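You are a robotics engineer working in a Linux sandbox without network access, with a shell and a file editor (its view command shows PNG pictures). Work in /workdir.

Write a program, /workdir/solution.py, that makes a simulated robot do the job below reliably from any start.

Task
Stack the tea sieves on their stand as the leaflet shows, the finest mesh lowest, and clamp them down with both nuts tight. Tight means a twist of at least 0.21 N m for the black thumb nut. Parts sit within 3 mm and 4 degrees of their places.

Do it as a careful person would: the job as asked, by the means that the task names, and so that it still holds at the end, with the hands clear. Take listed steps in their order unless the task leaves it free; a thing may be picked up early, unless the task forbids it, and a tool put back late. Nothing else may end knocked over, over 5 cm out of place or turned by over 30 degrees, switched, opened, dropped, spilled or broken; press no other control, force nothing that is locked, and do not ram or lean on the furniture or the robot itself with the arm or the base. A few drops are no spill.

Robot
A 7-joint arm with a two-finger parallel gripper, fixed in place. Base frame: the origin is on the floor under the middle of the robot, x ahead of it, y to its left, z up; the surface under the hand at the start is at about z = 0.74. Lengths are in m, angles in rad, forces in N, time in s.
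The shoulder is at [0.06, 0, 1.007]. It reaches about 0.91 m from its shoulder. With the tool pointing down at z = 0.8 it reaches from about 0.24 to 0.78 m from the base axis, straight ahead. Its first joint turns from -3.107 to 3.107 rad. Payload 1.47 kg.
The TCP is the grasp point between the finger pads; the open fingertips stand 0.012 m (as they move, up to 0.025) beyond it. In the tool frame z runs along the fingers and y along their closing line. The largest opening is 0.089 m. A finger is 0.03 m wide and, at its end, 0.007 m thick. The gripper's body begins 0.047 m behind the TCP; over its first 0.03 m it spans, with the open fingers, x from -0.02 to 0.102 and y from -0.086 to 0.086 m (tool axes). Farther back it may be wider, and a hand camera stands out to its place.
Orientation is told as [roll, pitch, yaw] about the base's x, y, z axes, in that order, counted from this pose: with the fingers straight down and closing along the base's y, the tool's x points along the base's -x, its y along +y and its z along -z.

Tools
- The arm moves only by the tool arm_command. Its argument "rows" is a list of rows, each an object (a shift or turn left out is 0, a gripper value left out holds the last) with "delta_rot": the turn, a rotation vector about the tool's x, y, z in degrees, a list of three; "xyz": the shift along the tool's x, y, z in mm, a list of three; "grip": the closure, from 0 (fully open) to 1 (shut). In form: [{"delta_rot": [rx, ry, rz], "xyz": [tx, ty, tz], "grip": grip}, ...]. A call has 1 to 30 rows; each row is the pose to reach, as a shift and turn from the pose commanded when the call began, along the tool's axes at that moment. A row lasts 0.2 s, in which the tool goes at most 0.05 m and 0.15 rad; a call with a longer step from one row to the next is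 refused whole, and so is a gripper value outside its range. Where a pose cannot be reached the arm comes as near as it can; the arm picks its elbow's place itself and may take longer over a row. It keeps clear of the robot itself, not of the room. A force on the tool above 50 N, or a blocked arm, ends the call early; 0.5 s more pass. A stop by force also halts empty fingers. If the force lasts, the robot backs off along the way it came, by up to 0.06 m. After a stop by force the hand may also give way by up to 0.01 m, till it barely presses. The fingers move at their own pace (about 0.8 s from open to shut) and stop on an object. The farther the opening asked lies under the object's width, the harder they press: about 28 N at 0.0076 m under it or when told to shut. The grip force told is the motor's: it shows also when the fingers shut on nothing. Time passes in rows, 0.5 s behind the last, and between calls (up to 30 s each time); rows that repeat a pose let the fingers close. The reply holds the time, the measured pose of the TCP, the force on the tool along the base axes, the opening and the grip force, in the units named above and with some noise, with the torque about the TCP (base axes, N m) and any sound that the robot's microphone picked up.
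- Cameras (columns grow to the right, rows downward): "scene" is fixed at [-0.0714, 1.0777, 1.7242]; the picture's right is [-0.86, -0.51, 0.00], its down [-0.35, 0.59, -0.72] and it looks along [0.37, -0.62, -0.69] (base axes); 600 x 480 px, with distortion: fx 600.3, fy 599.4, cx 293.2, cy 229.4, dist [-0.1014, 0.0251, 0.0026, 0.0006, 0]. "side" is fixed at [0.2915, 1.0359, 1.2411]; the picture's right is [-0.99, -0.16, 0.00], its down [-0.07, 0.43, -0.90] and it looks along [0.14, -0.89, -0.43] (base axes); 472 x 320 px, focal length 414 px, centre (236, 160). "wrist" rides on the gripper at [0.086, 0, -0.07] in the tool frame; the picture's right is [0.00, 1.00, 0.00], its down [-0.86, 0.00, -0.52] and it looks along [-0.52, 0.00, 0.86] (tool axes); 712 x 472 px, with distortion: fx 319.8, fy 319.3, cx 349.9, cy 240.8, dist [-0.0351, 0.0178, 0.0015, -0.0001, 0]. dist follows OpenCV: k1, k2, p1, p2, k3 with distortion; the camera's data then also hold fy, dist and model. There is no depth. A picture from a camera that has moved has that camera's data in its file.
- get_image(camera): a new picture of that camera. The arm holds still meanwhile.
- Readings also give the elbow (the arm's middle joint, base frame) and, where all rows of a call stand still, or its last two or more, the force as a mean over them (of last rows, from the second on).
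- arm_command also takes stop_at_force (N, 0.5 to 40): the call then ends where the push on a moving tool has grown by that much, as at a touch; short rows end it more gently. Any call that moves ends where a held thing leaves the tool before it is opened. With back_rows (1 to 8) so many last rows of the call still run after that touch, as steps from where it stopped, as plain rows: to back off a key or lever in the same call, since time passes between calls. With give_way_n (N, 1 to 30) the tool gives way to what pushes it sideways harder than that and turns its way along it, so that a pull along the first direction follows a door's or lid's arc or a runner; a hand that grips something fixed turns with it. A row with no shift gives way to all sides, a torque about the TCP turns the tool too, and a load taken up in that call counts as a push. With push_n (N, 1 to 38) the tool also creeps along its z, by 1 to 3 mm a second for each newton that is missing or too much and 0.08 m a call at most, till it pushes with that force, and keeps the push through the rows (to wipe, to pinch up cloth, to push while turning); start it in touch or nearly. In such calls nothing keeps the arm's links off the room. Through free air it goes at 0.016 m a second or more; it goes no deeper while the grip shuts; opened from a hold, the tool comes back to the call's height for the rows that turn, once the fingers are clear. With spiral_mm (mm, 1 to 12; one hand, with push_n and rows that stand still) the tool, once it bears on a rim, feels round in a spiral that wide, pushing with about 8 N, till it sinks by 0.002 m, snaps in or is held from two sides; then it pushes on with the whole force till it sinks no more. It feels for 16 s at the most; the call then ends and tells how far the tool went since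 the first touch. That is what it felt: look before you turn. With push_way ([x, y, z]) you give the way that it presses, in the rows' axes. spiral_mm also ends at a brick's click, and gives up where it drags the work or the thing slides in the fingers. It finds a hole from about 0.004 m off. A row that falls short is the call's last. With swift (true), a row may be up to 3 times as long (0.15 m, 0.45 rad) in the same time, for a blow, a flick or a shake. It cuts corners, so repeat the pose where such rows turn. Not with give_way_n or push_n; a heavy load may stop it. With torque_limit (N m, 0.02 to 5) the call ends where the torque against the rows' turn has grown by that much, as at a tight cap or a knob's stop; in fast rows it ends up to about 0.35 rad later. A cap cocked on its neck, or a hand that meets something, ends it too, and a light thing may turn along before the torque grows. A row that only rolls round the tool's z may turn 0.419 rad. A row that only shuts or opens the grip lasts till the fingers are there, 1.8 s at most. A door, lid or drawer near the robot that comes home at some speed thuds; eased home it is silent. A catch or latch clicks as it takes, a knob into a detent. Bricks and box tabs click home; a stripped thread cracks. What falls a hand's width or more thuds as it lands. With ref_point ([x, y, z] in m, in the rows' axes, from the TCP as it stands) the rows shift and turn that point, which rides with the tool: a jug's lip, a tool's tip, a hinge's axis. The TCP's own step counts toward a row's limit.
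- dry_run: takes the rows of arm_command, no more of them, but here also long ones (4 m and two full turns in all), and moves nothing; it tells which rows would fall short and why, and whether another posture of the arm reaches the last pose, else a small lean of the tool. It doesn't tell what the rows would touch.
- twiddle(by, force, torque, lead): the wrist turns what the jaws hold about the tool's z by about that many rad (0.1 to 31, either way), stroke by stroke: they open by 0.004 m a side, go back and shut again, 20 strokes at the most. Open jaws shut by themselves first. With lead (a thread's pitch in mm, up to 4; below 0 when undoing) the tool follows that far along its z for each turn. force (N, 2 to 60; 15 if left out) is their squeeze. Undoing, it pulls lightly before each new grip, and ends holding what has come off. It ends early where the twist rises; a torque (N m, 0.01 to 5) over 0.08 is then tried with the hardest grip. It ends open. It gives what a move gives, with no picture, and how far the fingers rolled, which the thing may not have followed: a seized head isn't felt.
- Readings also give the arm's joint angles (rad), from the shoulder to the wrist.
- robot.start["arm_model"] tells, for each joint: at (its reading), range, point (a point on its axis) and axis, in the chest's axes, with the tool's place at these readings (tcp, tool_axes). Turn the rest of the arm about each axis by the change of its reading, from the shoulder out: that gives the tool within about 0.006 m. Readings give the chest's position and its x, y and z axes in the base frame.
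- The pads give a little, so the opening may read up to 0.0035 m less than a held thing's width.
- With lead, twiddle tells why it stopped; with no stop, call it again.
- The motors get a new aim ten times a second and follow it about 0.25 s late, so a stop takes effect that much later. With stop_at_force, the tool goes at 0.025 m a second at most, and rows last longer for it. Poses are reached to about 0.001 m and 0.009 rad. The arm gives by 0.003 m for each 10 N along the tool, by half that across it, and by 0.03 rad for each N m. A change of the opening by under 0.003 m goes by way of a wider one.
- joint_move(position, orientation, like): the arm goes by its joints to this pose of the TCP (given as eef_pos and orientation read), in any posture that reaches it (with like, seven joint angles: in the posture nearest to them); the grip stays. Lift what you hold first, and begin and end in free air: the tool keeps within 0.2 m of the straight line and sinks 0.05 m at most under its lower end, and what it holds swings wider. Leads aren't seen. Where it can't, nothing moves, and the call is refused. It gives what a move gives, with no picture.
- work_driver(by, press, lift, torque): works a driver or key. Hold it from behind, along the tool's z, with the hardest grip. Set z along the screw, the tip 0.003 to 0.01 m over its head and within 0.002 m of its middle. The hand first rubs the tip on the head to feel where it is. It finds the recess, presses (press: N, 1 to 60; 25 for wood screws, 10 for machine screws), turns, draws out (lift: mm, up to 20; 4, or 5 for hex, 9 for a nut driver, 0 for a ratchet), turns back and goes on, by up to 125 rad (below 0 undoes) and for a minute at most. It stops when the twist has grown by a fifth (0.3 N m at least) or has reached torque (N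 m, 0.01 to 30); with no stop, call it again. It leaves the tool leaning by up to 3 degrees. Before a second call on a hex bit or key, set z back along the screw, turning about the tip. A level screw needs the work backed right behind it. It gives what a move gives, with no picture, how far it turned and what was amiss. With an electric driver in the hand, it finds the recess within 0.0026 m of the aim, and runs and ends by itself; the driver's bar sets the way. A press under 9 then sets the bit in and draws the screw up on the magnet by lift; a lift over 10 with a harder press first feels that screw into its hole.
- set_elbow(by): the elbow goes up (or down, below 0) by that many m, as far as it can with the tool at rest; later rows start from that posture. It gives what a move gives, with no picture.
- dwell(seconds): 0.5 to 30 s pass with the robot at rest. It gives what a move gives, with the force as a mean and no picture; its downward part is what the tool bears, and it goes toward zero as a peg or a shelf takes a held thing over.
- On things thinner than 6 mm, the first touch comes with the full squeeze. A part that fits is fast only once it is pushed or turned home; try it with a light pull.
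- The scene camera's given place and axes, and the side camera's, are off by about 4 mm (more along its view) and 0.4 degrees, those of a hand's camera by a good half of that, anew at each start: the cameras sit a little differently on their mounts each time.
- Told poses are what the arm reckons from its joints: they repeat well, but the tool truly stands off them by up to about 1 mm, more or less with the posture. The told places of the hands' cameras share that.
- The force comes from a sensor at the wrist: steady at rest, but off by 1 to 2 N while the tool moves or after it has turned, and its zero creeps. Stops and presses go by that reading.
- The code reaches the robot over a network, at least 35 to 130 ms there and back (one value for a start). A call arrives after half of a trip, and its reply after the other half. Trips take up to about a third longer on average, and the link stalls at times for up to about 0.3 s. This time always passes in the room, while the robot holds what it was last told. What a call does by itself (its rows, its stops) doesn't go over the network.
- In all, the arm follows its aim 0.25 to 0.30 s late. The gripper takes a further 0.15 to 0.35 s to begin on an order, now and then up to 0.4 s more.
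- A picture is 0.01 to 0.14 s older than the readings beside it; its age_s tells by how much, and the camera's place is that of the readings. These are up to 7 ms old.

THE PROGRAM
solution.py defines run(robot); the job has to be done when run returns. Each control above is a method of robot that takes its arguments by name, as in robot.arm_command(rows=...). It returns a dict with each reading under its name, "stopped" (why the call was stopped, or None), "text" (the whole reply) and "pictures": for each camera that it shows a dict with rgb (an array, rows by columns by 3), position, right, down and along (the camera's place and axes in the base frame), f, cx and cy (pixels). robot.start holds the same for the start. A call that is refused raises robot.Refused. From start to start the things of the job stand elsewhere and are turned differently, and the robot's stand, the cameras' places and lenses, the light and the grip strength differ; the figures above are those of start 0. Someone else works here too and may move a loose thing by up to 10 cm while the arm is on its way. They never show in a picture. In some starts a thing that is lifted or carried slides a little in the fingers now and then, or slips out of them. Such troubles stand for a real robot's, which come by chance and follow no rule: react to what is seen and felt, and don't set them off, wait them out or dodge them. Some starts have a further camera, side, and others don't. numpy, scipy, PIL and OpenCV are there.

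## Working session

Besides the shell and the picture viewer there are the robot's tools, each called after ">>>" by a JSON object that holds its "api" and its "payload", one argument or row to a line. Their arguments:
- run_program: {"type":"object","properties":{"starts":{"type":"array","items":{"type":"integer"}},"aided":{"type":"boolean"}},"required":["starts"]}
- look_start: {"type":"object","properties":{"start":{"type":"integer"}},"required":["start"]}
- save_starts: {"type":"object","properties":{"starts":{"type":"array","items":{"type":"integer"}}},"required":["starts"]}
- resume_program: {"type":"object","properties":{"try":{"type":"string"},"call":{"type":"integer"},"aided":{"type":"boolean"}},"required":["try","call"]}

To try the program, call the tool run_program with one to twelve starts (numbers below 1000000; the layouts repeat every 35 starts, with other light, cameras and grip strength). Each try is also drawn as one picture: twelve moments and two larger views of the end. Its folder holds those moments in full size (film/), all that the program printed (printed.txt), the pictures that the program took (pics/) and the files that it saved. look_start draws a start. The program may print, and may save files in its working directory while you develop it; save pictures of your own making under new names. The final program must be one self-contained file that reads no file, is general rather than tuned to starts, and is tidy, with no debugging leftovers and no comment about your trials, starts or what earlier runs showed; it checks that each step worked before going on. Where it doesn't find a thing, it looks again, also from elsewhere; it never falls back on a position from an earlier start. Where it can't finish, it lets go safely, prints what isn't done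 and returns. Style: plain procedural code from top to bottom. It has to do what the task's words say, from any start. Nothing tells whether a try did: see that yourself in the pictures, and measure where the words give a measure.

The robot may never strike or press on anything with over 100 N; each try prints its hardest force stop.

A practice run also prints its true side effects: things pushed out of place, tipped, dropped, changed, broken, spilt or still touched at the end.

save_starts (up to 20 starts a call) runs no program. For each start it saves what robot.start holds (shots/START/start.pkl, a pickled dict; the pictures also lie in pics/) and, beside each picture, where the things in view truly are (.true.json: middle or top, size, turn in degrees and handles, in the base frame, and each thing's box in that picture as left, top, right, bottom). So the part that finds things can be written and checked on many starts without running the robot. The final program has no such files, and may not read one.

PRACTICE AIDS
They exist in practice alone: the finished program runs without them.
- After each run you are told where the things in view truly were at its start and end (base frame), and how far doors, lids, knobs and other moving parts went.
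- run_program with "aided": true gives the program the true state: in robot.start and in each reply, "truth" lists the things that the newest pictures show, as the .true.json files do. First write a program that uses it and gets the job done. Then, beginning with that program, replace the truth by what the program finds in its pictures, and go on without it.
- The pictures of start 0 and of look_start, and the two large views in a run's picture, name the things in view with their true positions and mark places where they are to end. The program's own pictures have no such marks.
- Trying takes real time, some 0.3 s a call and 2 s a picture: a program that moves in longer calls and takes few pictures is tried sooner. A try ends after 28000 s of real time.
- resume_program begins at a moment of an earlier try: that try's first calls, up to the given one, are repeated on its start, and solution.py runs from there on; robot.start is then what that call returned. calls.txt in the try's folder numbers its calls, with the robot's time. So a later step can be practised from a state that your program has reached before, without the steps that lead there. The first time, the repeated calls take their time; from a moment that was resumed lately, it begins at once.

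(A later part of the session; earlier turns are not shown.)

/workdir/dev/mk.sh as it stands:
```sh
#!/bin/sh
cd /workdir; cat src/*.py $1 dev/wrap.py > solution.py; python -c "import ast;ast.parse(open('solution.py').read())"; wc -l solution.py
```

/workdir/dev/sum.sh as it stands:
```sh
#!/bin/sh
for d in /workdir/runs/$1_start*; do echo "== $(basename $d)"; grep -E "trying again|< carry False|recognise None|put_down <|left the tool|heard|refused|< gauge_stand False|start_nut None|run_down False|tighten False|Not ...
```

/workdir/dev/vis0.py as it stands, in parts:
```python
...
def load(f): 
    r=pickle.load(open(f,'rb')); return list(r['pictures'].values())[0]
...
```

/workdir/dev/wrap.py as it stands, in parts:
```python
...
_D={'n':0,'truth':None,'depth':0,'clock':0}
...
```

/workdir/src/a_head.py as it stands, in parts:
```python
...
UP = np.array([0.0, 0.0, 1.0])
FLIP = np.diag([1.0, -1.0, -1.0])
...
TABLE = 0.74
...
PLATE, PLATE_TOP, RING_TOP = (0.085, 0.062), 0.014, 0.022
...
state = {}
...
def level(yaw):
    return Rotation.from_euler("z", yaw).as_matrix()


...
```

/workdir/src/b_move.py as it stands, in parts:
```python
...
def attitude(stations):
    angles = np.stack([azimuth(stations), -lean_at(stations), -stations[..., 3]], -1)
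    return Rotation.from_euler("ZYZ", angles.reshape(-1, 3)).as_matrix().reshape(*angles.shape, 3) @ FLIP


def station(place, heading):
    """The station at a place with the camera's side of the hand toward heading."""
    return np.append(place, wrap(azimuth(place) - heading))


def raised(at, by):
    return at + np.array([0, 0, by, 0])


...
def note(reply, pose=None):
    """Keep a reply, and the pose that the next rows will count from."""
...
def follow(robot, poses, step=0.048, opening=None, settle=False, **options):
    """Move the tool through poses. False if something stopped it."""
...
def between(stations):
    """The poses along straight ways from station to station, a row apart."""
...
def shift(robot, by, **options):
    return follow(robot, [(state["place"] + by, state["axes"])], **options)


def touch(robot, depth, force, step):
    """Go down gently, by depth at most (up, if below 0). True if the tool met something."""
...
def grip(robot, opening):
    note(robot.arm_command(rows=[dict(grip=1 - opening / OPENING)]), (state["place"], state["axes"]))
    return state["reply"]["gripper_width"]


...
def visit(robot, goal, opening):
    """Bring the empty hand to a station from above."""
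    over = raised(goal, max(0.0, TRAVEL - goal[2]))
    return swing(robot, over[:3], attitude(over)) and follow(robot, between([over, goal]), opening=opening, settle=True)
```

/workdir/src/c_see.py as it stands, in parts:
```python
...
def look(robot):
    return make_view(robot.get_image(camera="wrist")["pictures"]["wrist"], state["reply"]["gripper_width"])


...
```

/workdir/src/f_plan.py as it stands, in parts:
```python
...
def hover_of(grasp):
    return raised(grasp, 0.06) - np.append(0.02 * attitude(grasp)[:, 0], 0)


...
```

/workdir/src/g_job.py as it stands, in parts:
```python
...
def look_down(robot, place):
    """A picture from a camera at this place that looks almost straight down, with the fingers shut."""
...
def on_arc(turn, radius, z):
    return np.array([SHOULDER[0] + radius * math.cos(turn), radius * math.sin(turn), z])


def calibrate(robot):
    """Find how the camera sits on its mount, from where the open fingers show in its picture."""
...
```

```bash
cd /workdir; cat dev/logs.py dev/t20.py dev/t16.py dev/exp1.py; ls dev; grep -A20 -m1 "> stack  bar" runs/018_start3/printed.txt | cut -c1-250; grep -A14 -m1 "< survey" runs/018_start3/printed.txt | cut -c1-200
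```

```text
import re,glob
def events(runs,fn):
    for d in runs:
        last=None
        for l in open(d+'/printed.txt'):
            m=re.search(r'#(\d+) image',l)
            if m: last=f'{d}/v{int(m[1]):03d}.pkl'
            m=re.search(r'< '+fn+r' (<(\w+) \[([^\]]*)\]|None|True|False)',l)
            if m: yield last,m[2],([float(x) for x in m[3].split()] if m[3] else None),l
from h import *
ims=[]
for f in sys.argv[2:]:
    f,_,k=f.partition(':')
    v=lv(f); im=bgr(v['img'])
    if k:
        k,_,n=k.partition(':')
        t=tr(v,k)[int(n or 0)]; print(f,t); u=project(v,np.array([t['centre']]))[0].astype(int); r=50 if k=='nut' else 110
        im=cv2.copyMakeBorder(im,r,r,r,r,0)[u[1]:u[1]+2*r,u[0]:u[0]+2*r]; im=cv2.resize(im,(400,400),interpolation=cv2.INTER_CUBIC)
    ims.append(im)
tile(ims,int(sys.argv[1]))
from h import *
import h
ims=[]
for d in [1,7,12,22,9,16]:
    state.clear(); state.update(mount=np.zeros(3), parts=[], done=[], nuts={}, stack=RING_TOP); cal(d)
    V=[lv(f'runs/014_start{d}/s{k}.pkl') for k in range(5)]
    take_stand(find_stand(V,(0.2,0),0.8)); remember(find_parts(V,state['stand']['place'],0.6)); map_room(V)
    im=cv2.cvtColor((255-np.clip(np.sqrt(heights(None)[0])*350,0,200)-30*state['off table']).astype(np.uint8),cv2.COLOR_GRAY2BGR); im=cv2.resize(im,None,fx=3,fy=3,interpolation=0)
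    px=lambda p:tuple(int(a) for a in ((np.array(p[:2])-MAP[0,0,:2])/MAP_STEP*3)[::-1])
    o=[]
    for kind,rod in [(k,0) for k in CUPS+['lid','bar']]+[('nut',-1),('nut',1)]:
        t=recall(kind); t0=time.time(); p=make_plan(t,rod)
        if p is None: o.append(kind+' NONE'); continue
        o.append('%s %.2f l%.0f s%.1f>%.1f %.1fs'%(kind,p['cost'],np.degrees(lean_at(p['grasp'])),p['grasp'][3],p['over'][3],time.time()-t0))
        col=tuple(int(c) for c in np.random.randint(0,200,3)); R=[*p['route'],p['over']]
        for a,b in zip(R,R[1:]): cv2.line(im,px(a),px(b),col,2)
        for a in (R[0],R[-2]): cv2.arrowedLine(im,px(a),px(a[:3]+attitude(a)[:,0]*.1),col,1)
        forget(t); state['stack']=SEATED_TOP[kind] if kind!='nut' else state['stack']
    print(d,' | '.join(o)); c=px(state['stand']['place']); ims.append(cv2.getRectSubPix(im,(560,480),c)[::-1,::-1].copy())
tile(ims,3)

def run(robot):
    state.clear(); state.update(mount=np.zeros(3), parts=[], done=[], nuts={}, stack=RING_TOP)
    note(robot.start)
    rods=[np.array([0.608,0.0144]),np.array([0.4765,0.0323])]
    def show():
        v=look(robot); print('TRUTH',[(t['name'][:9],t['centre'],t['yaw'],t['tilt']) for t in _D['truth'] if t['name'] in('black thumb nut','sieve stand')])
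        return [t for t in _D['truth'] if t['name']=='black thumb nut']
    nuts=show()
    for torque in (0.15,0.21,0.21,0.28,0.28,0.35,0.35,0.45,0.6,0.8,1.0):
      for rod in rods:
        at=station(np.array([*rod,1.0]),azimuth(np.array([*rod,1.0]))+1.0)
        t=min(nuts,key=lambda t:apart(t['centre'],rod))
        g=grasp_of(dict(kind='nut',place=np.array([*rod,0.9455]),axes=level(np.radians(t['yaw']))),azimuth(at)-at[3],0)
        follow(robot,[(g[:3]+UP*0.04,attitude(g)),(g[:3],attitude(g))],settle=True,opening=0.044)
        r=robot.twiddle(by=6.28,force=15,torque=torque,lead=1.25); note(r); print('RES',torque,r['text'][r['text'].find('fingers rolled'):].replace('\n',' | '))
        shift(robot,UP*0.05)
      nuts=show()
c1.py
e0.npy
e1.py
e2.py
e3.py
e4.py
e5.py
e6.py
e7.py
e8.py
e9.py
exp1.py
fitstand.py
h.py
lib0.py
lib1.py
logs.py
mk.sh
mont.py
mounts.pkl
pk.py
pp.sh
sum.sh
t1.py
t10.py
t11.py
t12.py
t13.py
t14.py
t15.py
t16.py
t2.py
t20.py
t21.py
t22.py
t23.py
t24.py
t25.py
t26.py
t27.py
t3.py
t4.py
t5.py
t6.py
t7.py
t8.py
t9.py
tc.pkl
truth.py
vis0.py
wrap.py
> stack  bar
  > pick_up  bar 0
    < make_plan None  cpu=0.4
  < pick_up None  cpu=0.4
< stack False  cpu=0.4
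Not done: bar
END clock 231.8
                                                                                                                                                                                                                                                          
< survey True <stand [0.32   0.4299 0.933 ] yaw=135.0 tilt=0.0 sh=0.90> TRUE [[0.321, 0.431, 0.836] yaw=-45.0 tilt=0]
      <lid [-0.0442  0.584   0.764 ] yaw=0.0 tilt=0.0 sh=1.00>
      <pan [0.6706 0.2795 0.7695] yaw=0.1 tilt=4.2 sh=1.00>
      <bar [0.2361 0.3529 0.768 ] yaw=141.6 tilt=0.0 sh=1.00>
      <green [0.0506 0.7585 0.768 ] yaw=0.0 tilt=0.0 sh=0.99>
      <nut [0.4655 0.1244 0.761 ] yaw=4.1 tilt=0.0 sh=0.96>
      <black [0.0864 0.4575 0.768 ] yaw=0.0 tilt=0.0 sh=0.86>
      <yellow [0.3525 0.1893 0.768 ] yaw=0.0 tilt=0.0 sh=0.85>
      <pan [0.1856 0.5593 0.7663] yaw=-0.7 tilt=13.4 sh=0.79>
      <black [0.4833 0.3013 0.7577] yaw=-0.3 tilt=10.4 sh=0.75>
      <nut [0.4184 0.032  0.761 ] yaw=10.7 tilt=0.0 sh=0.71> cpu=5.2
> gauge_stand 
  #16 t=21.9 joint 0  pos=[0.3227 0.3996 1.0601] w=0.0000 F=[0.4 0.8 0.2] Mz=0.000 j7=-0.667  
  #17 t=23.1 arm_c 3  pos=[0.3229 0.3999 0.9849] w=0.0000 F=[0.1 0.9 0.4] Mz=0.000 j7=-0.665  
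  #18 image
```

```bash
cd /workdir; grep -B6 -A12 -E "< carry False" runs/018_start6/printed.txt runs/018_start14/printed.txt runs/015_start0/printed.txt runs/015_start12/printed.txt -h | grep -E "plan (bar|nut)" -A9 | cut -c1-260 | head -70; dev/sum.sh 018 | grep -E "==|carry False|left the"
```

```text
  < pick_up <plan bar side=0 grasp=[0.2603 0.2874 0.777  2.3216] over=[0.3198 0.4875 0.966  1.8686] cost=0.12>  cpu=0.5
  > carry  <plan bar side=0 grasp=[0.2603 0.2874 0.777  2.3216] over=[0.3198 0.4875 0.966  1.8686] cost=0.12>
    #160 t=237.3 arm_c 8  pos=[0.1965 0.3634 0.8194] w=0.0000 F=[-0.1 -0.3 -0.2] Mz=0.000 j7=2.011 STOP stopped in row 8: the held thing left the tool; the commanded pose is now the measured one 
  < carry False  cpu=0.0
  #161 t=239.0 arm_c 1  pos=[0.1966 0.3632 0.8194] w=0.0400 F=[-0.1 -0.2 -0.1] Mz=0.000 j7=2.011  
  #162 t=240.2 arm_c 3  pos=[0.1968 0.3629 0.8695] w=0.0400 F=[ 0.  -0.1 -0.4] Mz=0.000 j7=1.979  
The bar isn't in its place yet; trying again.
  > pick_up  bar 0
    > search  bar
      #163 t=241.9 arm_c 5  pos=[0.196  0.3622 1.0588] w=0.0400 F=[ 0.2  0.3 -0.5] Mz=0.000 j7=1.943  
      #164 t=243.3 arm_c 1  pos=[0.1962 0.3623 1.0596] w=0.0000 F=[-0.1  0.  -0.1] Mz=0.000 j7=1.943  
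--
  < pick_up <plan bar side=0 grasp=[ 0.4324 -0.0243  0.777   0.8069] over=[ 0.5964 -0.0155  0.966  -0.0048] cost=0.53>  cpu=0.5
  > carry  <plan bar side=0 grasp=[ 0.4324 -0.0243  0.777   0.8069] over=[ 0.5964 -0.0155  0.966  -0.0048] cost=0.53>
    #182 t=242.0 arm_c 13  pos=[ 0.4584 -0.1174  0.8194] w=0.0000 F=[-0.2 -0.4 -0.1] Mz=-0.010 j7=0.223 STOP stopped in row 7: the held thing left the tool; the commanded pose is now the measured one 
  < carry False  cpu=0.0
  #183 t=243.4 arm_c 1  pos=[ 0.4578 -0.1174  0.8185] w=0.0400 F=[ 0.1 -0.3  0. ] Mz=0.000 j7=0.22  
  #184 t=244.5 arm_c 3  pos=[ 0.4577 -0.1174  0.8692] w=0.0400 F=[ 0.1 -0.1  0.3] Mz=0.000 j7=0.237  
The bar isn't in its place yet; trying again.
  > pick_up  bar 0
    > search  bar
      #185 t=246.1 arm_c 5  pos=[ 0.4574 -0.1168  1.0593] w=0.0400 F=[ 0.4  0.2 -0.3] Mz=0.000 j7=0.257  
      #186 t=247.5 arm_c 1  pos=[ 0.4576 -0.1168  1.0595] w=0.0000 F=[ 0.2 -0.1  0.3] Mz=-0.010 j7=0.257  
--
  < pick_up <plan nut side=0 grasp=[ 0.3526 -0.2728  0.7695 -1.7837] over=[ 0.4865  0.1772  0.9785 -1.6   ] cost=0.46>  cpu=0.4
  > carry  <plan nut side=0 grasp=[ 0.3526 -0.2728  0.7695 -1.7837] over=[ 0.4865  0.1772  0.9785 -1.6   ] cost=0.46>
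    #445 t=663.7 arm_c 14  pos=[0.3242 0.027  0.8109] w=0.0000 F=[-0.5 -0.9  0.2] Mz=0.000 j7=-1.663 STOP stopped in row 11: the held thing left the tool; the commanded pose is now the measured one 
  < carry False  cpu=0.0
  #446 t=665.1 arm_c 1  pos=[0.3241 0.0267 0.8105] w=0.0436 F=[-0.4 -0.5 -0.4] Mz=0.000 j7=-1.665  
  #447 t=666.4 arm_c 3  pos=[0.324  0.0269 0.8611] w=0.0436 F=[-0.3 -0.2 -0.3] Mz=-0.010 j7=-1.669  
  > pick_up  nut 1
    > search  nut
      #448 t=668.0 arm_c 5  pos=[0.3244 0.0271 1.0603] w=0.0436 F=[-0.2 -0.3  0.3] Mz=-0.010 j7=-1.681  
      #449 t=669.4 arm_c 1  pos=[0.3244 0.0271 1.0603] w=0.0000 F=[-0.4 -0.2 -0.2] Mz=0.000 j7=-1.679  
      #450 t=670.8 joint 0  pos=[0.4224 0.0348 1.0623] w=0.0000 F=[-0.5 -0.3 -0.1] Mz=-0.040 j7=-1.944  
== 018_start10
== 018_start11
#108 t=156.6 arm_c 11  pos=[0.1218 0.3896 0.8162] w=0.0000 STOP stopped in row 8: the held thing left the tool
< carry False  cpu=0.0
== 018_start13
== 018_start14
#31 t=48.2 arm_c 21  pos=[ 0.6064 -0.2888  0.8162] w=0.0000 STOP stopped in row 13: the held thing left the tool
< carry False  cpu=0.0
#182 t=242.0 arm_c 13  pos=[ 0.4584 -0.1174  0.8194] w=0.0000 STOP stopped in row 7: the held thing left the tool
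< carry False  cpu=0.0
== 018_start15
== 018_start2
== 018_start3
== 018_start4
== 018_start5
== 018_start6
#160 t=237.3 arm_c 8  pos=[0.1965 0.3634 0.8194] w=0.0000 STOP stopped in row 8: the held thing left the tool
< carry False  cpu=0.0
== 018_start8
== 018_start9
```

```bash
cd /workdir; grep -E "image|recognise|search" runs/018_start6/printed.txt | tail -22 | cut -c1-220 | head -8; echo; grep -A60 "#182 t" runs/018_start14/printed.txt | grep -E "image|recognise|search|make_plan"  | cut -c1-220 | head; echo; grep -A40 "#445 t" runs/015_start0/printed.txt | grep -E "image|recognise|search"  | cut -c1-220 | head -5; grep -n "left the tool" runs/015_start*/printed.txt | cut -c1-100
```

```text
    < recognise <lid [0.318  0.4865 0.9122] yaw=134.9 tilt=0.5 sh=0.98> TRUE [[0.318, 0.486, 0.9] yaw=-102.0 tilt=0] STAND [[0.32, 0.487, 0.836] yaw=-45.0 tilt=0] cpu=0.0
    #141 image
    #146 image
  #150 image
  #152 image
    #156 image
    < recognise <bar [0.2603 0.2874 0.768 ] yaw=102.1 tilt=0.0 sh=1.00> TRUE [[0.26, 0.289, 0.754] yaw=-78.0 tilt=0] STAND [[0.32, 0.487, 0.836] yaw=-45.0 tilt=0] cpu=0.0
    > search  bar

    > search  bar
      #188 image
    < search <bar [ 0.4125 -0.0852  0.7534] yaw=146.2 tilt=6.0 sh=0.92> TRUE [[0.412, -0.087, 0.754] yaw=-34.0 tilt=180] STAND [[0.595, -0.016, 0.836] yaw=179.0 tilt=0] cpu=0.8
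    < make_plan None  cpu=0.4

    > search  nut
      #451 image
        #453 image
        #455 image
        #457 image
runs/015_start0/printed.txt:52:    #30 t=42.4 arm_c 14  pos=[ 0.418  -0.0479  0.8159] w=0.0000 F=[ 1
runs/015_start0/printed.txt:673:    #445 t=663.7 arm_c 14  pos=[0.3242 0.027  0.8109] w=0.0000 F=[-0
runs/015_start1/printed.txt:232:    #126 t=170.0 arm_c 14  pos=[0.2674 0.3175 0.8156] w=0.0000 F=[1.
runs/015_start12/printed.txt:252:    #137 t=195.1 arm_c 8  pos=[0.6135 0.2369 0.8152] w=0.0000 F=[ 0
```

```bash
cd /workdir; ls runs/018_start6/v1[6-9]*; python dev/t20.py 4 runs/018_start6/v156.pkl:bar runs/018_start6/v166.pkl:bar runs/018_start14/v188.pkl:bar runs/015_start0/v451.pkl:nut runs/018_start6/v148.pkl runs/018_start6/v150.pkl:lid  2>&1 | cut -c1-400
```

```text
runs/018_start6/v166.pkl
runs/018_start6/v168.pkl
runs/018_start6/v170.pkl
runs/018_start6/v172.pkl
runs/018_start6/v174.pkl
runs/018_start6/v176.pkl
runs/018_start6/v178.pkl
runs/018_start6/v180.pkl
runs/018_start6/v182.pkl
runs/018_start6/v184.pkl
runs/018_start6/v186.pkl
runs/018_start6/v188.pkl
runs/018_start6/v190.pkl
runs/018_start6/v156.pkl {'name': 'clamp bar', 'centre': [0.26, 0.289, 0.754], 'size': [0.16, 0.022, 0.028], 'yaw': -78.0, 'tilt': 0, 'foot_top_z': [0.74, 0.768]}
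runs/018_start6/v166.pkl {'name': 'clamp bar', 'centre': [0.263, 0.344, 0.751], 'size': [0.16, 0.022, 0.028], 'yaw': -67.0, 'tilt': 90, 'foot_top_z': [0.74, 0.762]}
runs/018_start14/v188.pkl {'name': 'clamp bar', 'centre': [0.412, -0.087, 0.754], 'size': [0.16, 0.022, 0.028], 'yaw': -34.0, 'tilt': 180, 'foot_top_z': [0.74, 0.768]}
runs/015_start0/v451.pkl {'name': 'black thumb nut', 'centre': [0.363, -0.174, 0.75], 'size': [0.031, 0.027, 0.021], 'yaw': -42.0, 'tilt': 180, 'foot_top_z': [0.74, 0.761]}
Traceback (most recent call last):
  File "/workdir/dev/t20.py", line 5, in <module>
    v=lv(f); im=bgr(v['img'])
  File "/workdir/dev/h.py", line 6, in lv
    r=pickle.load(open(f,'rb'))
                  ~~~~^^^^^^^^
FileNotFoundError: [Errno 2] No such file or directory: 'runs/018_start6/v148.pkl'
```

```bash
cd /workdir; python dev/t20.py 3 runs/018_start6/v156.pkl:bar runs/018_start6/v166.pkl:bar runs/018_start14/v188.pkl:bar runs/015_start0/v451.pkl:nut runs/018_start6/v156.pkl runs/018_start5/v155.pkl  >/dev/null 2>&1
```

```text
(no output)
```

View /workdir/view/a.png

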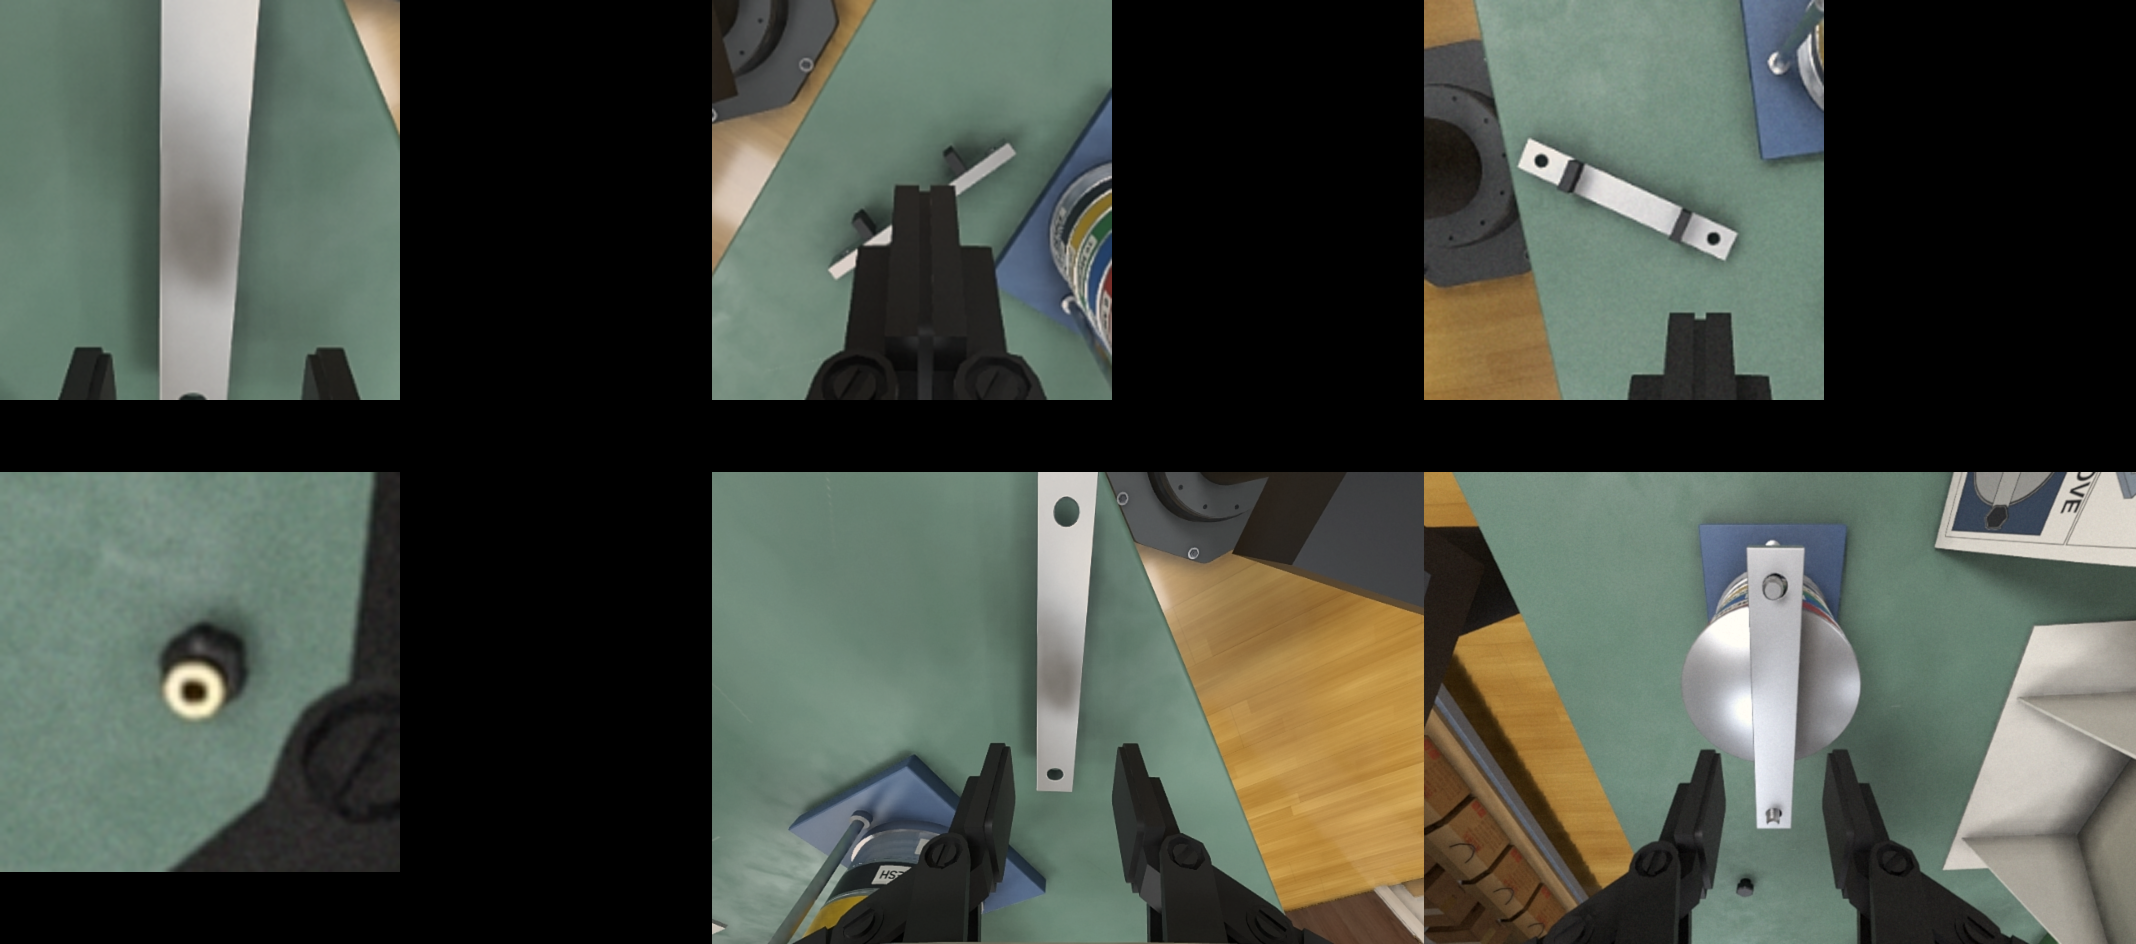

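```bash
cd /workdir; grep -A12 -m1 "< survey" runs/018_start14/printed.txt | cut -c1-120; grep -A12 -m1 "< survey" runs/015_start0/printed.txt | cut -c1-120; ls runs/018_start14 runs/018_start14/film | grep -v pkl; tail -3 runs/018_start14/calls.txt | cut -c1-200; python - <<'E'
import pickle
s=pickle.load(open('/workdir/shots/0/start.pkl','rb')) if __import__('os').path.exists('/workdir/shots/0/start.pkl') else None
print(s['arm_model'])
E
```

```text
< survey True <stand [ 0.5965 -0.0121  0.933 ] yaw=-1.0 tilt=0.0 sh=0.92> TRUE [[0.595, -0.016, 0.836] yaw=179.0 tilt=0]
      <lid [0.4823 0.394  0.764 ] yaw=0.0 tilt=0.0 sh=1.00>
      <bar [ 0.4327 -0.0211  0.768 ] yaw=130.2 tilt=0.0 sh=1.00>
      <nut [ 0.5674 -0.2817  0.761 ] yaw=3.0 tilt=0.0 sh=1.00>
      <nut [ 0.5612 -0.1938  0.761 ] yaw=16.2 tilt=0.0 sh=1.00>
      <pan [ 0.7237 -0.4107  0.768 ] yaw=0.0 tilt=0.0 sh=0.96>
      <blue [ 0.6778 -0.2045  0.768 ] yaw=0.0 tilt=0.0 sh=0.94>
      <black [0.4057 0.1883 0.768 ] yaw=0.0 tilt=0.0 sh=0.93>
      <green [0.6462 0.3221 0.768 ] yaw=0.0 tilt=0.0 sh=0.89>
      <yellow [ 0.4626 -0.2231  0.768 ] yaw=0.0 tilt=0.0 sh=0.83>
      <red [0.5918 0.1485 0.768 ] yaw=0.0 tilt=0.0 sh=0.69> cpu=5.2
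> gauge_stand 
  #19 t=29.6 joint 0  pos=[0.5741 0.0075 1.0605] w=0.0000 F=[ 0.1 -0.1 -0.5] Mz=-0.070 j7=0.738  
< survey True <stand [0.4859 0.1113 0.933 ] yaw=88.8 tilt=0.0 sh=0.84> TRUE [[0.487, 0.111, 0.836] yaw=-91.0 tilt=0]
      <lid [0.3174 0.4252 0.764 ] yaw=0.0 tilt=0.0 sh=1.00>
      <bar [0.3415 0.1001 0.768 ] yaw=100.8 tilt=0.0 sh=1.00>
      <nut [ 0.355 -0.272  0.761] yaw=0.3 tilt=0.0 sh=1.00>
      <nut [ 0.4385 -0.2264  0.761 ] yaw=17.8 tilt=0.0 sh=0.98>
      <pan [ 0.5671 -0.2303  0.768 ] yaw=0.0 tilt=0.0 sh=0.97>
      <black [0.3414 0.2864 0.768 ] yaw=0.0 tilt=0.0 sh=0.93>
      <yellow [ 0.3242 -0.0905  0.768 ] yaw=0.0 tilt=0.0 sh=0.92>
      <green [0.4947 0.4768 0.768 ] yaw=0.0 tilt=0.0 sh=0.81>
      <blue [ 0.5226 -0.0692  0.764 ] yaw=0.0 tilt=4.8 sh=0.79>
      <red [0.4831 0.3153 0.768 ] yaw=0.0 tilt=0.0 sh=0.61> cpu=5.9
> gauge_stand 
  #18 t=22.6 joint 0  pos=[0.4657 0.0885 1.0603] w=0.0000 F=[0.9 1.5 0.6] Mz=0.000 j7=-0.635  
runs/018_start14:
calls.txt
film
film.png
pics
printed.txt
solution.py

runs/018_start14/film:
00_0s.png
01_20s.png
02_41s.png
03_62s.png
04_80s.png
05_99s.png
06_111s.png
07_132s.png
08_154s.png
09_182s.png
10_215s.png
11_251s.png
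186 247.5 s arm_command
187 250.7 s joint_move
188 250.7 s get_image
{'at': [0.70075, -0.21939, -0.02635, 1.96, -0.00576, 1.40115, -2.46475], 'range': [[-3.05433, 3.05433], [-2.02458, 2.05949], [-3.05433, 3.05433], [-0.05236, 3.15905], [-3.05433, 3.05433], [-1.65806, 3.10669], [-3.05433, 3.05433]], 'point': [[0.06, 0.0, 0.0], [0.06, 0.0, 0.0], [0.0113, -0.0411, 0.286], [0.0513, -0.0091, 0.2974], [0.3251, 0.2099, 0.3159], [0.3251, 0.2099, 0.3159], [0.3844, 0.2575, 0.2188]], 'axis': [[0.0, 0.0, 1.0], [-0.6448, 0.7643, 0.0], [-0.1663, -0.1403, 0.976], [-0.6249, 0.7807, 0.0057], [0.7688, 0.6167, -0.1691], [-0.6257, 0.7801, 0.0001], [-0.0002, -0.0001, -1.0]], 'slides': [False, False, False, False, False, False, False], 'tcp': [0.3844, 0.2575, 0.069], 'tool_axes': [[-1.0, 0.0008, 0.0002], [0.0008, 1.0, -0.0001], [-0.0002, -0.0001, -1.0]]}
```

View /workdir/runs/018_start14/film/11_251s.png

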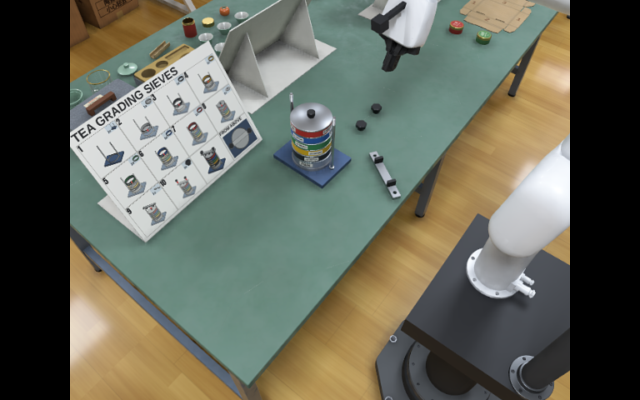

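```bash
cd /workdir; cat > dev/exp2.py <<'E'

def pitched(heading, p, r=0.0): return level(heading) @ Rotation.from_euler("yx", [p, r]).as_matrix() @ FLIP
def show(robot,name='clamp bar'):
    look(robot); t=[t for t in _D['truth'] if t['name']==name]
    print('TRUTH',[(x['centre'],x['yaw'],x['tilt'],x['foot_top_z']) for x in t], np.round(state['reply']['joint angles'],2), state['reply']['elbow'], state['reply']['moment']); return t
def run(robot):
    state.clear(); state.update(mount=np.zeros(3), parts=[], done=[], nuts={}, stack=RING_TOP)
    note(robot.start)
    t=show(robot)[0]; c=np.array(t['centre']); yaw=np.radians(t['yaw'])
    g=station(np.array([*c[:2],TABLE+0.0255]),yaw)
    visit(robot,raised(g,0.04),0.04); touch(robot,0.04,5,0.004); grip(robot,0); 
    spot=on_arc(0.62,0.52,g[2]); heading=0.62-np.pi/2
    e=station(spot,heading); mid=np.array([0.38,0.05,g[2]+0.04,(g[3]+e[3])/2])
    follow(robot,between([g,raised(g,.04),mid,raised(e,0.04),raised(e,0.003)]),step=0.03,settle=True); robot.dwell(seconds=0.5); show(robot)
    grip(robot,0.04); shift(robot,UP*0.06,settle=True)
    t=show(robot)[0]; c=np.array(t['centre']); yaw=np.radians(t['yaw'])
    heading+=(yaw-heading+np.pi/2)%np.pi-np.pi/2; h=level(heading)[:,0]
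    p0,p1=0.44,-1.36
    A=pitched(heading,p0); off=np.array([0.009,0,0.0205])
    pinch=np.array([*c[:2],TABLE+0.0065])+0.058*h
    tcp=pinch-A@off
    follow(robot,[(tcp+UP*0.03,A)],opening=0.036); print(touch(robot,0.03,4,0.003)); grip(robot,0); show(robot)
    L=0.138
    poses=[(pinch+UP*(0.012+L*math.sin(min(p0-p,np.pi/2)))-pitched(heading,p)@off,pitched(heading,p)) for p in np.linspace(p0,p1,16)]
    follow(robot,poses[:3],settle=True); show(robot)
    follow(robot,poses[3:],settle=True); show(robot)
    print(touch(robot,0.03,3,0.002)); show(robot)
    psi0=p0-p1-np.pi/2; P=state['place']+state['axes']@off; B=P+L*math.sin(psi0)*h
    poses=[]
    for k,psi in enumerate(np.linspace(psi0,np.pi/2,14)):
        A=pitched(heading,p1*(1-k/13)); z=max(L*math.cos(psi)+0.004*math.sin(psi),(L-0.036)*math.cos(psi)+0.024*math.sin(psi))
        poses.append((np.array([*(B-L*math.sin(psi)*h)[:2],TABLE+z])-A@off,A))
    for part in (poses[1:3],poses[3:6],poses[6:10],poses[10:]):
        follow(robot,part,settle=True); show(robot)
    grip(robot,0.045); shift(robot,UP*0.08,settle=True); show(robot)
E
dev/mk.sh dev/exp2.py
```

```text
1232 solution.py
```

>>> {"api": "resume_program", "payload": {
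  "try": "runs/018_start14",
  "call": 188,
  "aided": true
}}

```text
start 14: the program ran to its end; ended at 294 s after 32 calls; force stops 0; side effects: none; picture: runs/019_start14/film.png
truly, at the start (base frame, m): sieve stand middle [0.595, -0.016, 0.836], turned 179.0 degrees; sieve pan middle [0.722, -0.411, 0.754], turned 14.0 degrees; black test sieve middle [0.406, 0.186, 0.754], turned 38.0 degrees; yellow test sieve middle [0.462, -0.224, 0.754], turned -9.0 degrees; green test sieve middle [0.646, 0.318, 0.754], turned -9.0 degrees; blue test sieve middle [0.676, -0.206, 0.754], turned 43.0 degrees; red test sieve middle [0.591, 0.146, 0.754], turned 149.0 degrees; sieve lid middle [0.481, 0.393, 0.752], turned 30.0 degrees; clamp bar middle [0.431, -0.024, 0.754], turned -50.0 degrees; black thumb nut middle [0.566, -0.283, 0.75], turned 63.0 degrees; black thumb nut middle [0.56, -0.195, 0.75], turned -43.0 degrees
truly, at the end (base frame, m): sieve stand middle [0.595, -0.016, 0.836], turned 179.0 degrees; sieve pan middle [0.596, -0.016, 0.77], turned 80.0 degrees; black test sieve middle [0.597, -0.015, 0.792], turned 98.0 degrees; yellow test sieve middle [0.597, -0.016, 0.814], turned -10.0 degrees; green test sieve middle [0.597, -0.015, 0.836], turned -52.0 degrees; blue test sieve middle [0.597, -0.015, 0.858], turned 57.0 degrees; red test sieve middle [0.597, -0.015, 0.88], turned 151.0 degrees; sieve lid middle [0.597, -0.014, 0.9], turned 2.0 degrees; clamp bar middle [0.479, 0.307, 0.754], turned 126.0 degrees; black thumb nut middle [0.566, -0.283, 0.75], turned 63.0 degrees; black thumb nut middle [0.56, -0.195, 0.75], turned -43.0 degrees; sieve leaflet middle [0.839, 0.227, 0.873], turned -89.0 degrees
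```

```bash
cd /workdir; grep -v image runs/019_start14/printed.txt | cut -c1-230
```

```text
TRUTH [([0.412, -0.087, 0.754], -34.0, 180, [0.74, 0.768])] [-0.13 -0.14 -0.34  1.94  0.32  1.46 -1.92] [0.0649, -0.0179, 1.304] [0.04, -0.02, 0.01]
#2 t=254.2 joint 0  pos=[ 0.4124 -0.087   1.0598] w=0.0000 F=[-0.2 -0.2  0.1] Mz=0.000 j7=0.346  
#3 t=256.1 arm_c 7  pos=[ 0.4117 -0.0862  0.8054] w=0.0400 F=[-0.1 -0.5  0.3] Mz=-0.010 j7=0.354  
#4 t=258.9 arm_c 11 {'stop_at_force': 5} pos=[ 0.4121 -0.087   0.7656] w=0.0400 F=[ 0.5 -0.1  0. ] Mz=0.000 j7=0.354  
#5 t=260.3 arm_c 1  pos=[ 0.4118 -0.0869  0.7656] w=0.0220 F=[-1.   0.7  2.4] Mz=0.010 j7=0.354  
#6 t=265.8 arm_c 25  pos=[0.4833 0.302  0.7689] w=0.0220 F=[ 0.   0.1 -0.7] Mz=0.010 j7=1.745  
#7 t=266.9 dwell 0 {'seconds': 0.5} pos=[0.4832 0.3019 0.7688] w=0.0220 F=[ 0.2  0.  -0.1] Mz=0.000 j7=1.745  
TRUTH [([0.483, 0.302, 0.754], -54.0, 180, [0.74, 0.768])] [ 0.3   0.49  0.32  2.04 -0.25  0.65  1.74] [0.228, 0.0711, 1.2419] [-0.01, 0.0, 0.01]
#9 t=268.1 arm_c 1  pos=[0.4832 0.3019 0.7688] w=0.0403 F=[0.  0.4 0. ] Mz=0.010 j7=1.745  
#10 t=269.3 arm_c 3  pos=[0.4833 0.3024 0.8291] w=0.0403 F=[ 0.2  0.1 -0.1] Mz=0.010 j7=1.696  
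TRUTH [([0.483, 0.302, 0.754], -54.0, 180, [0.74, 0.768])] [ 0.28  0.36  0.36  2.02 -0.18  0.78  1.7 ] [0.1989, 0.0591, 1.2629] [-0.01, 0.03, 0.01]
#12 t=271.5 arm_c 4  pos=[0.5169 0.2553 0.7988] w=0.0363 F=[0.2 0.3 0. ] Mz=0.030 j7=1.148  
#13 t=275.0 arm_c 11 {'stop_at_force': 4} pos=[0.5176 0.2545 0.7686] w=0.0363 F=[0.  0.2 0. ] Mz=0.000 j7=1.143  
False
#14 t=276.2 arm_c 1  pos=[0.5178 0.2546 0.769 ] w=0.0220 F=[0.6 0.6 1. ] Mz=-0.020 j7=1.143  
TRUTH [([0.483, 0.302, 0.754], -54.0, 180, [0.74, 0.768])] [-0.09  0.62  0.5   1.92  0.2   0.8   1.14] [0.2692, 0.0062, 1.2189] [0.0, 0.0, -0.02]
#16 t=277.7 arm_c 4  pos=[0.5143 0.2591 0.8129] w=0.0220 F=[ 0.  -0.1 -0.8] Mz=-0.010 j7=1.372  
TRUTH [([0.484, 0.301, 0.779], -54.0, 162, [0.741, 0.817])] [0.06 0.44 0.42 1.98 0.03 0.79 1.37] [0.226, 0.032, 1.252] [-0.02, -0.04, -0.01]
#18 t=281.2 arm_c 14  pos=[0.5045 0.2726 0.8925] w=0.0220 F=[ 0.1 -0.9 -0.2] Mz=0.050 j7=2.489  
TRUTH [([0.524, 0.245, 0.839], 126.0, 73, [0.759, 0.92])] [ 0.9   0.67  0.13  1.74 -1.2   1.71  2.49] [0.192, 0.179, 1.204] [0.12, 0.05, 0.05]
#20 t=284.9 arm_c 16 {'stop_at_force': 3} pos=[0.504  0.2727 0.8677] w=0.0220 F=[-0.2 -0.1  0. ] Mz=0.000 j7=2.525 STOP stopped in row 15: the force on the tool changed by as much as was asked; the commanded pose now lies on the r
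True
TRUTH [([0.524, 0.245, 0.815], 126.0, 73, [0.735, 0.896])] [ 0.91  0.73  0.12  1.72 -1.2   1.7   2.52] [0.198, 0.188, 1.191] [-0.08, -0.05, 0.0]
#22 t=286.2 arm_c 3  pos=[0.4882 0.2965 0.8696] w=0.0220 F=[-0.7  0.1  5.5] Mz=0.000 j7=2.478  
TRUTH [([0.509, 0.268, 0.814], 126.0, 70, [0.734, 0.894])] [ 0.87  0.64  0.19  1.73 -1.1   1.6   2.48] [0.193, 0.171, 1.211] [-0.33, -0.18, 0.0]
#24 t=287.7 arm_c 4  pos=[0.4676 0.3232 0.8514] w=0.0220 F=[-0.3 -0.2  0.9] Mz=-0.050 j7=2.409  
TRUTH [([0.494, 0.287, 0.799], 126.0, 50, [0.728, 0.869])] [ 0.76  0.55  0.27  1.78 -0.92  1.38  2.41] [0.193, 0.145, 1.2312] [-0.13, -0.05, -0.05]
#26 t=289.3 arm_c 5  pos=[0.4517 0.3455 0.8189] w=0.0220 F=[ 0.5 -0.4  1.7] Mz=-0.020 j7=2.253  
TRUTH [([0.483, 0.303, 0.773], 126.0, 26, [0.724, 0.821])] [ 0.56  0.47  0.35  1.9  -0.68  1.03  2.25] [0.2009, 0.1098, 1.2448] [-0.26, -0.15, -0.02]
#28 t=291.0 arm_c 5  pos=[0.4483 0.3491 0.7858] w=0.0220 F=[-0.4  1.1  1.6] Mz=0.020 j7=1.916  
TRUTH [([0.479, 0.307, 0.756], 126.0, 2, [0.739, 0.773])] [ 0.28  0.49  0.48  2.01 -0.35  0.72  1.92] [0.225, 0.073, 1.244] [-0.21, -0.14, 0.02]
#30 t=292.4 arm_c 1  pos=[0.4487 0.3486 0.7846] w=0.0443 F=[ 0.   0.3 -0.2] Mz=0.000 j7=1.906  
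#31 t=293.6 arm_c 3  pos=[0.4491 0.3482 0.8645] w=0.0443 F=[ 0.   0.6 -0.5] Mz=0.000 j7=1.826  
TRUTH [([0.479, 0.307, 0.754], 126.0, 0, [0.74, 0.768])] [ 0.23  0.34  0.54  1.98 -0.22  0.89  1.83] [0.189, 0.058, 1.269] [-0.09, 0.02, 0.0]
END clock 293.6
                                                                                                                                                                                                                                      
```

View /workdir/runs/019_start14/film.png

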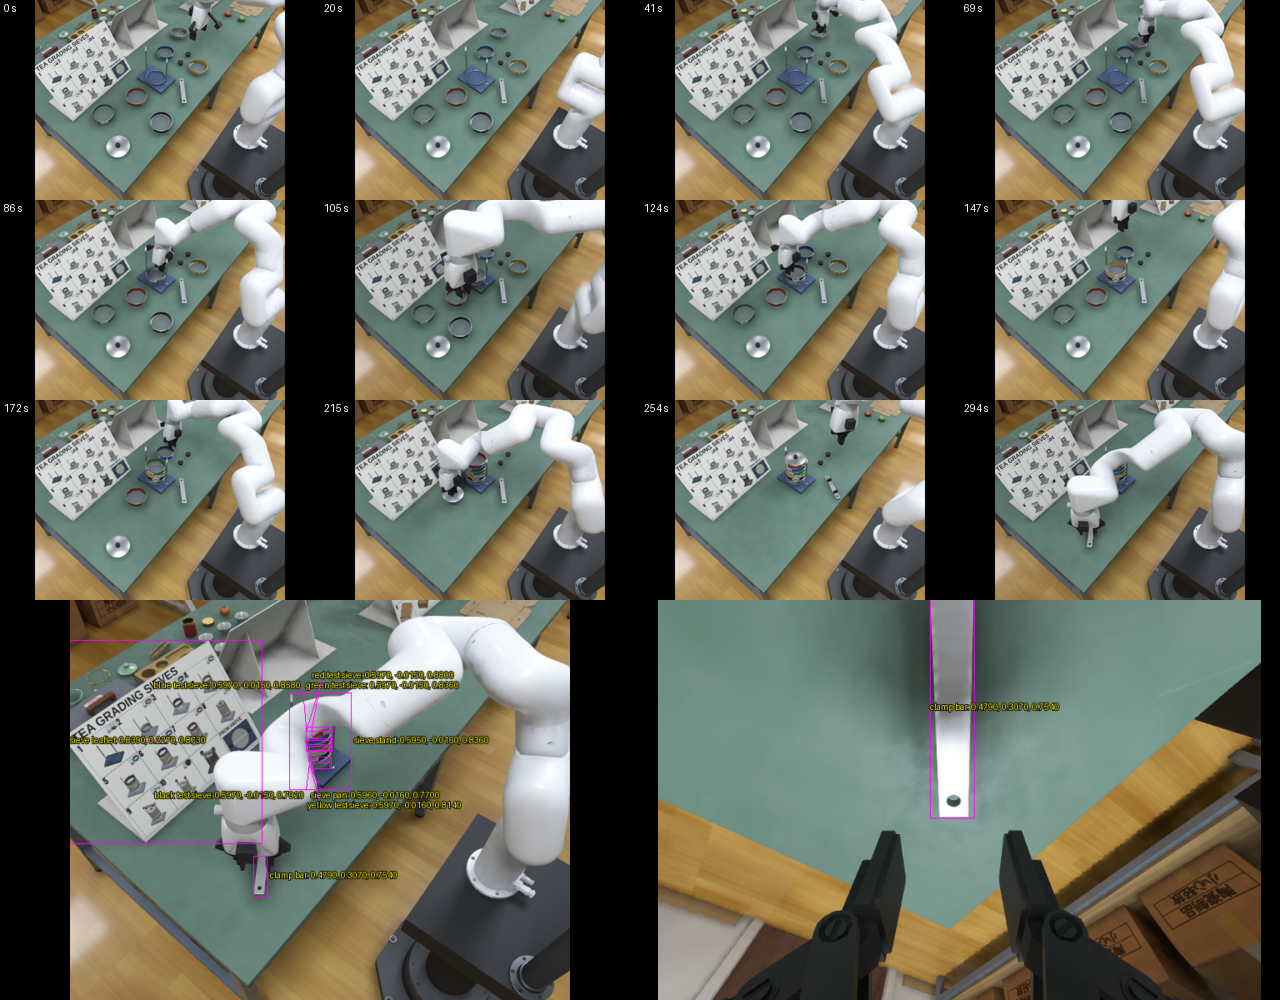

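```bash
cd /workdir; cat > dev/exp3.py <<'E'

def pitched(heading, p, r=0.0): return level(heading) @ Rotation.from_euler("yx", [p, r]).as_matrix() @ FLIP
def show(robot,name='black thumb nut'):
    look(robot); t=[t for t in _D['truth'] if t['name']==name and t['centre'][2]<0.9]
    print('TRUTH',[(x['centre'],x['yaw'],x['tilt'],x['foot_top_z']) for x in t], np.round(state['reply']['joint angles'],2), state['reply']['elbow'], state['reply']['moment']); return t
def run(robot):
    state.clear(); state.update(mount=np.zeros(3), parts=[], done=[], nuts={}, stack=RING_TOP)
    note(robot.start); calibrate(robot)
    look_down(robot,np.array([0.4,-0.15,1.1]))
    t=show(robot)[0]; c=np.array(t['centre']); yaw=np.radians(t['yaw'])
    heading=-0.45+np.pi/2; yaw=heading+(yaw-heading+np.pi/6)%(np.pi/3)-np.pi/6
    g=station(np.array([*c[:2],TABLE+0.0255])+0.004*level(yaw)[:,0],yaw)
    visit(robot,hover_of(g),0.044); show(robot); follow(robot,[(g[:3]+UP*0.026,attitude(g))]); touch(robot,0.026,5,0.004); grip(robot,0)
    spot=on_arc(-0.45,0.5,g[2]); e=station(spot,heading)
    follow(robot,between([g,raised(g,.04),raised(e,0.04)]),step=0.03,settle=True); show(robot)
    for k in range(2):
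        A=pitched(heading,-1.33)
        follow(robot,[(spot+UP*0.03,A),(spot+UP*0.012,A)],settle=True); show(robot)
        print(touch(robot,0.025,3,0.002)); show(robot)
        grip(robot,0.05); show(robot)
        follow(robot,[(state['place']+UP*0.05,A),(hover_of(e)[:3],attitude(e))],settle=True)
        t=show(robot)[0]; c=np.array(t['centre'])
        if k: break
        h=level(heading)[:,0]
        g=station(np.array([*c[:2],TABLE+0.027])+0.0105*h*float(SIGN),heading)
        follow(robot,[(g[:3]+UP*0.026,attitude(g))]); touch(robot,0.026,5,0.004); grip(robot,0); show(robot)
        shift(robot,UP*0.02)
SIGN=1
E
dev/mk.sh dev/exp3.py
```

```text
1225 solution.py
```

>>> {"api": "resume_program", "payload": {
  "try": "runs/015_start0",
  "call": 451,
  "aided": true
}}

```text
start 0: the program ran to its end; ended at 714 s after 36 calls; force stops 0; side effects: none; picture: runs/020_start0/film.png
truly, at the start (base frame, m): sieve stand middle [0.487, 0.111, 0.836], turned -91.0 degrees; sieve pan middle [0.567, -0.23, 0.754], turned 120.0 degrees; black test sieve middle [0.343, 0.286, 0.754], turned 168.0 degrees; yellow test sieve middle [0.324, -0.092, 0.754], turned -99.0 degrees; green test sieve middle [0.494, 0.476, 0.754], turned 14.0 degrees; blue test sieve middle [0.525, -0.07, 0.754], turned -68.0 degrees; red test sieve middle [0.484, 0.315, 0.754], turned 82.0 degrees; sieve lid middle [0.318, 0.425, 0.752], turned -83.0 degrees; clamp bar middle [0.342, 0.099, 0.754], turned 101.0 degrees; black thumb nut middle [0.353, -0.273, 0.75], turned 149.0 degrees; black thumb nut middle [0.438, -0.227, 0.75], turned -12.0 degrees; sieve leaflet middle [0.722, 0.372, 0.873], turned -98.0 degrees
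truly, at the end (base frame, m): sieve stand middle [0.487, 0.111, 0.836], turned -91.0 degrees; sieve pan middle [0.486, 0.111, 0.77], turned 133.0 degrees; black test sieve middle [0.486, 0.112, 0.792], turned 124.0 degrees; yellow test sieve middle [0.485, 0.112, 0.814], turned -54.0 degrees; green test sieve middle [0.485, 0.112, 0.836], turned -31.0 degrees; blue test sieve middle [0.485, 0.112, 0.858], turned -53.0 degrees; red test sieve middle [0.486, 0.113, 0.88], turned 37.0 degrees; sieve lid middle [0.487, 0.113, 0.9], turned -113.0 degrees; clamp bar middle [0.486, 0.111, 0.914], turned 89.0 degrees; black thumb nut middle [0.522, -0.214, 0.753], turned -26.0 degrees; black thumb nut middle [0.485, 0.045, 0.935], turned 5.0 degrees; travel set leaflet middle [0.841, -0.105, 0.873], turned 90.0 degrees
```

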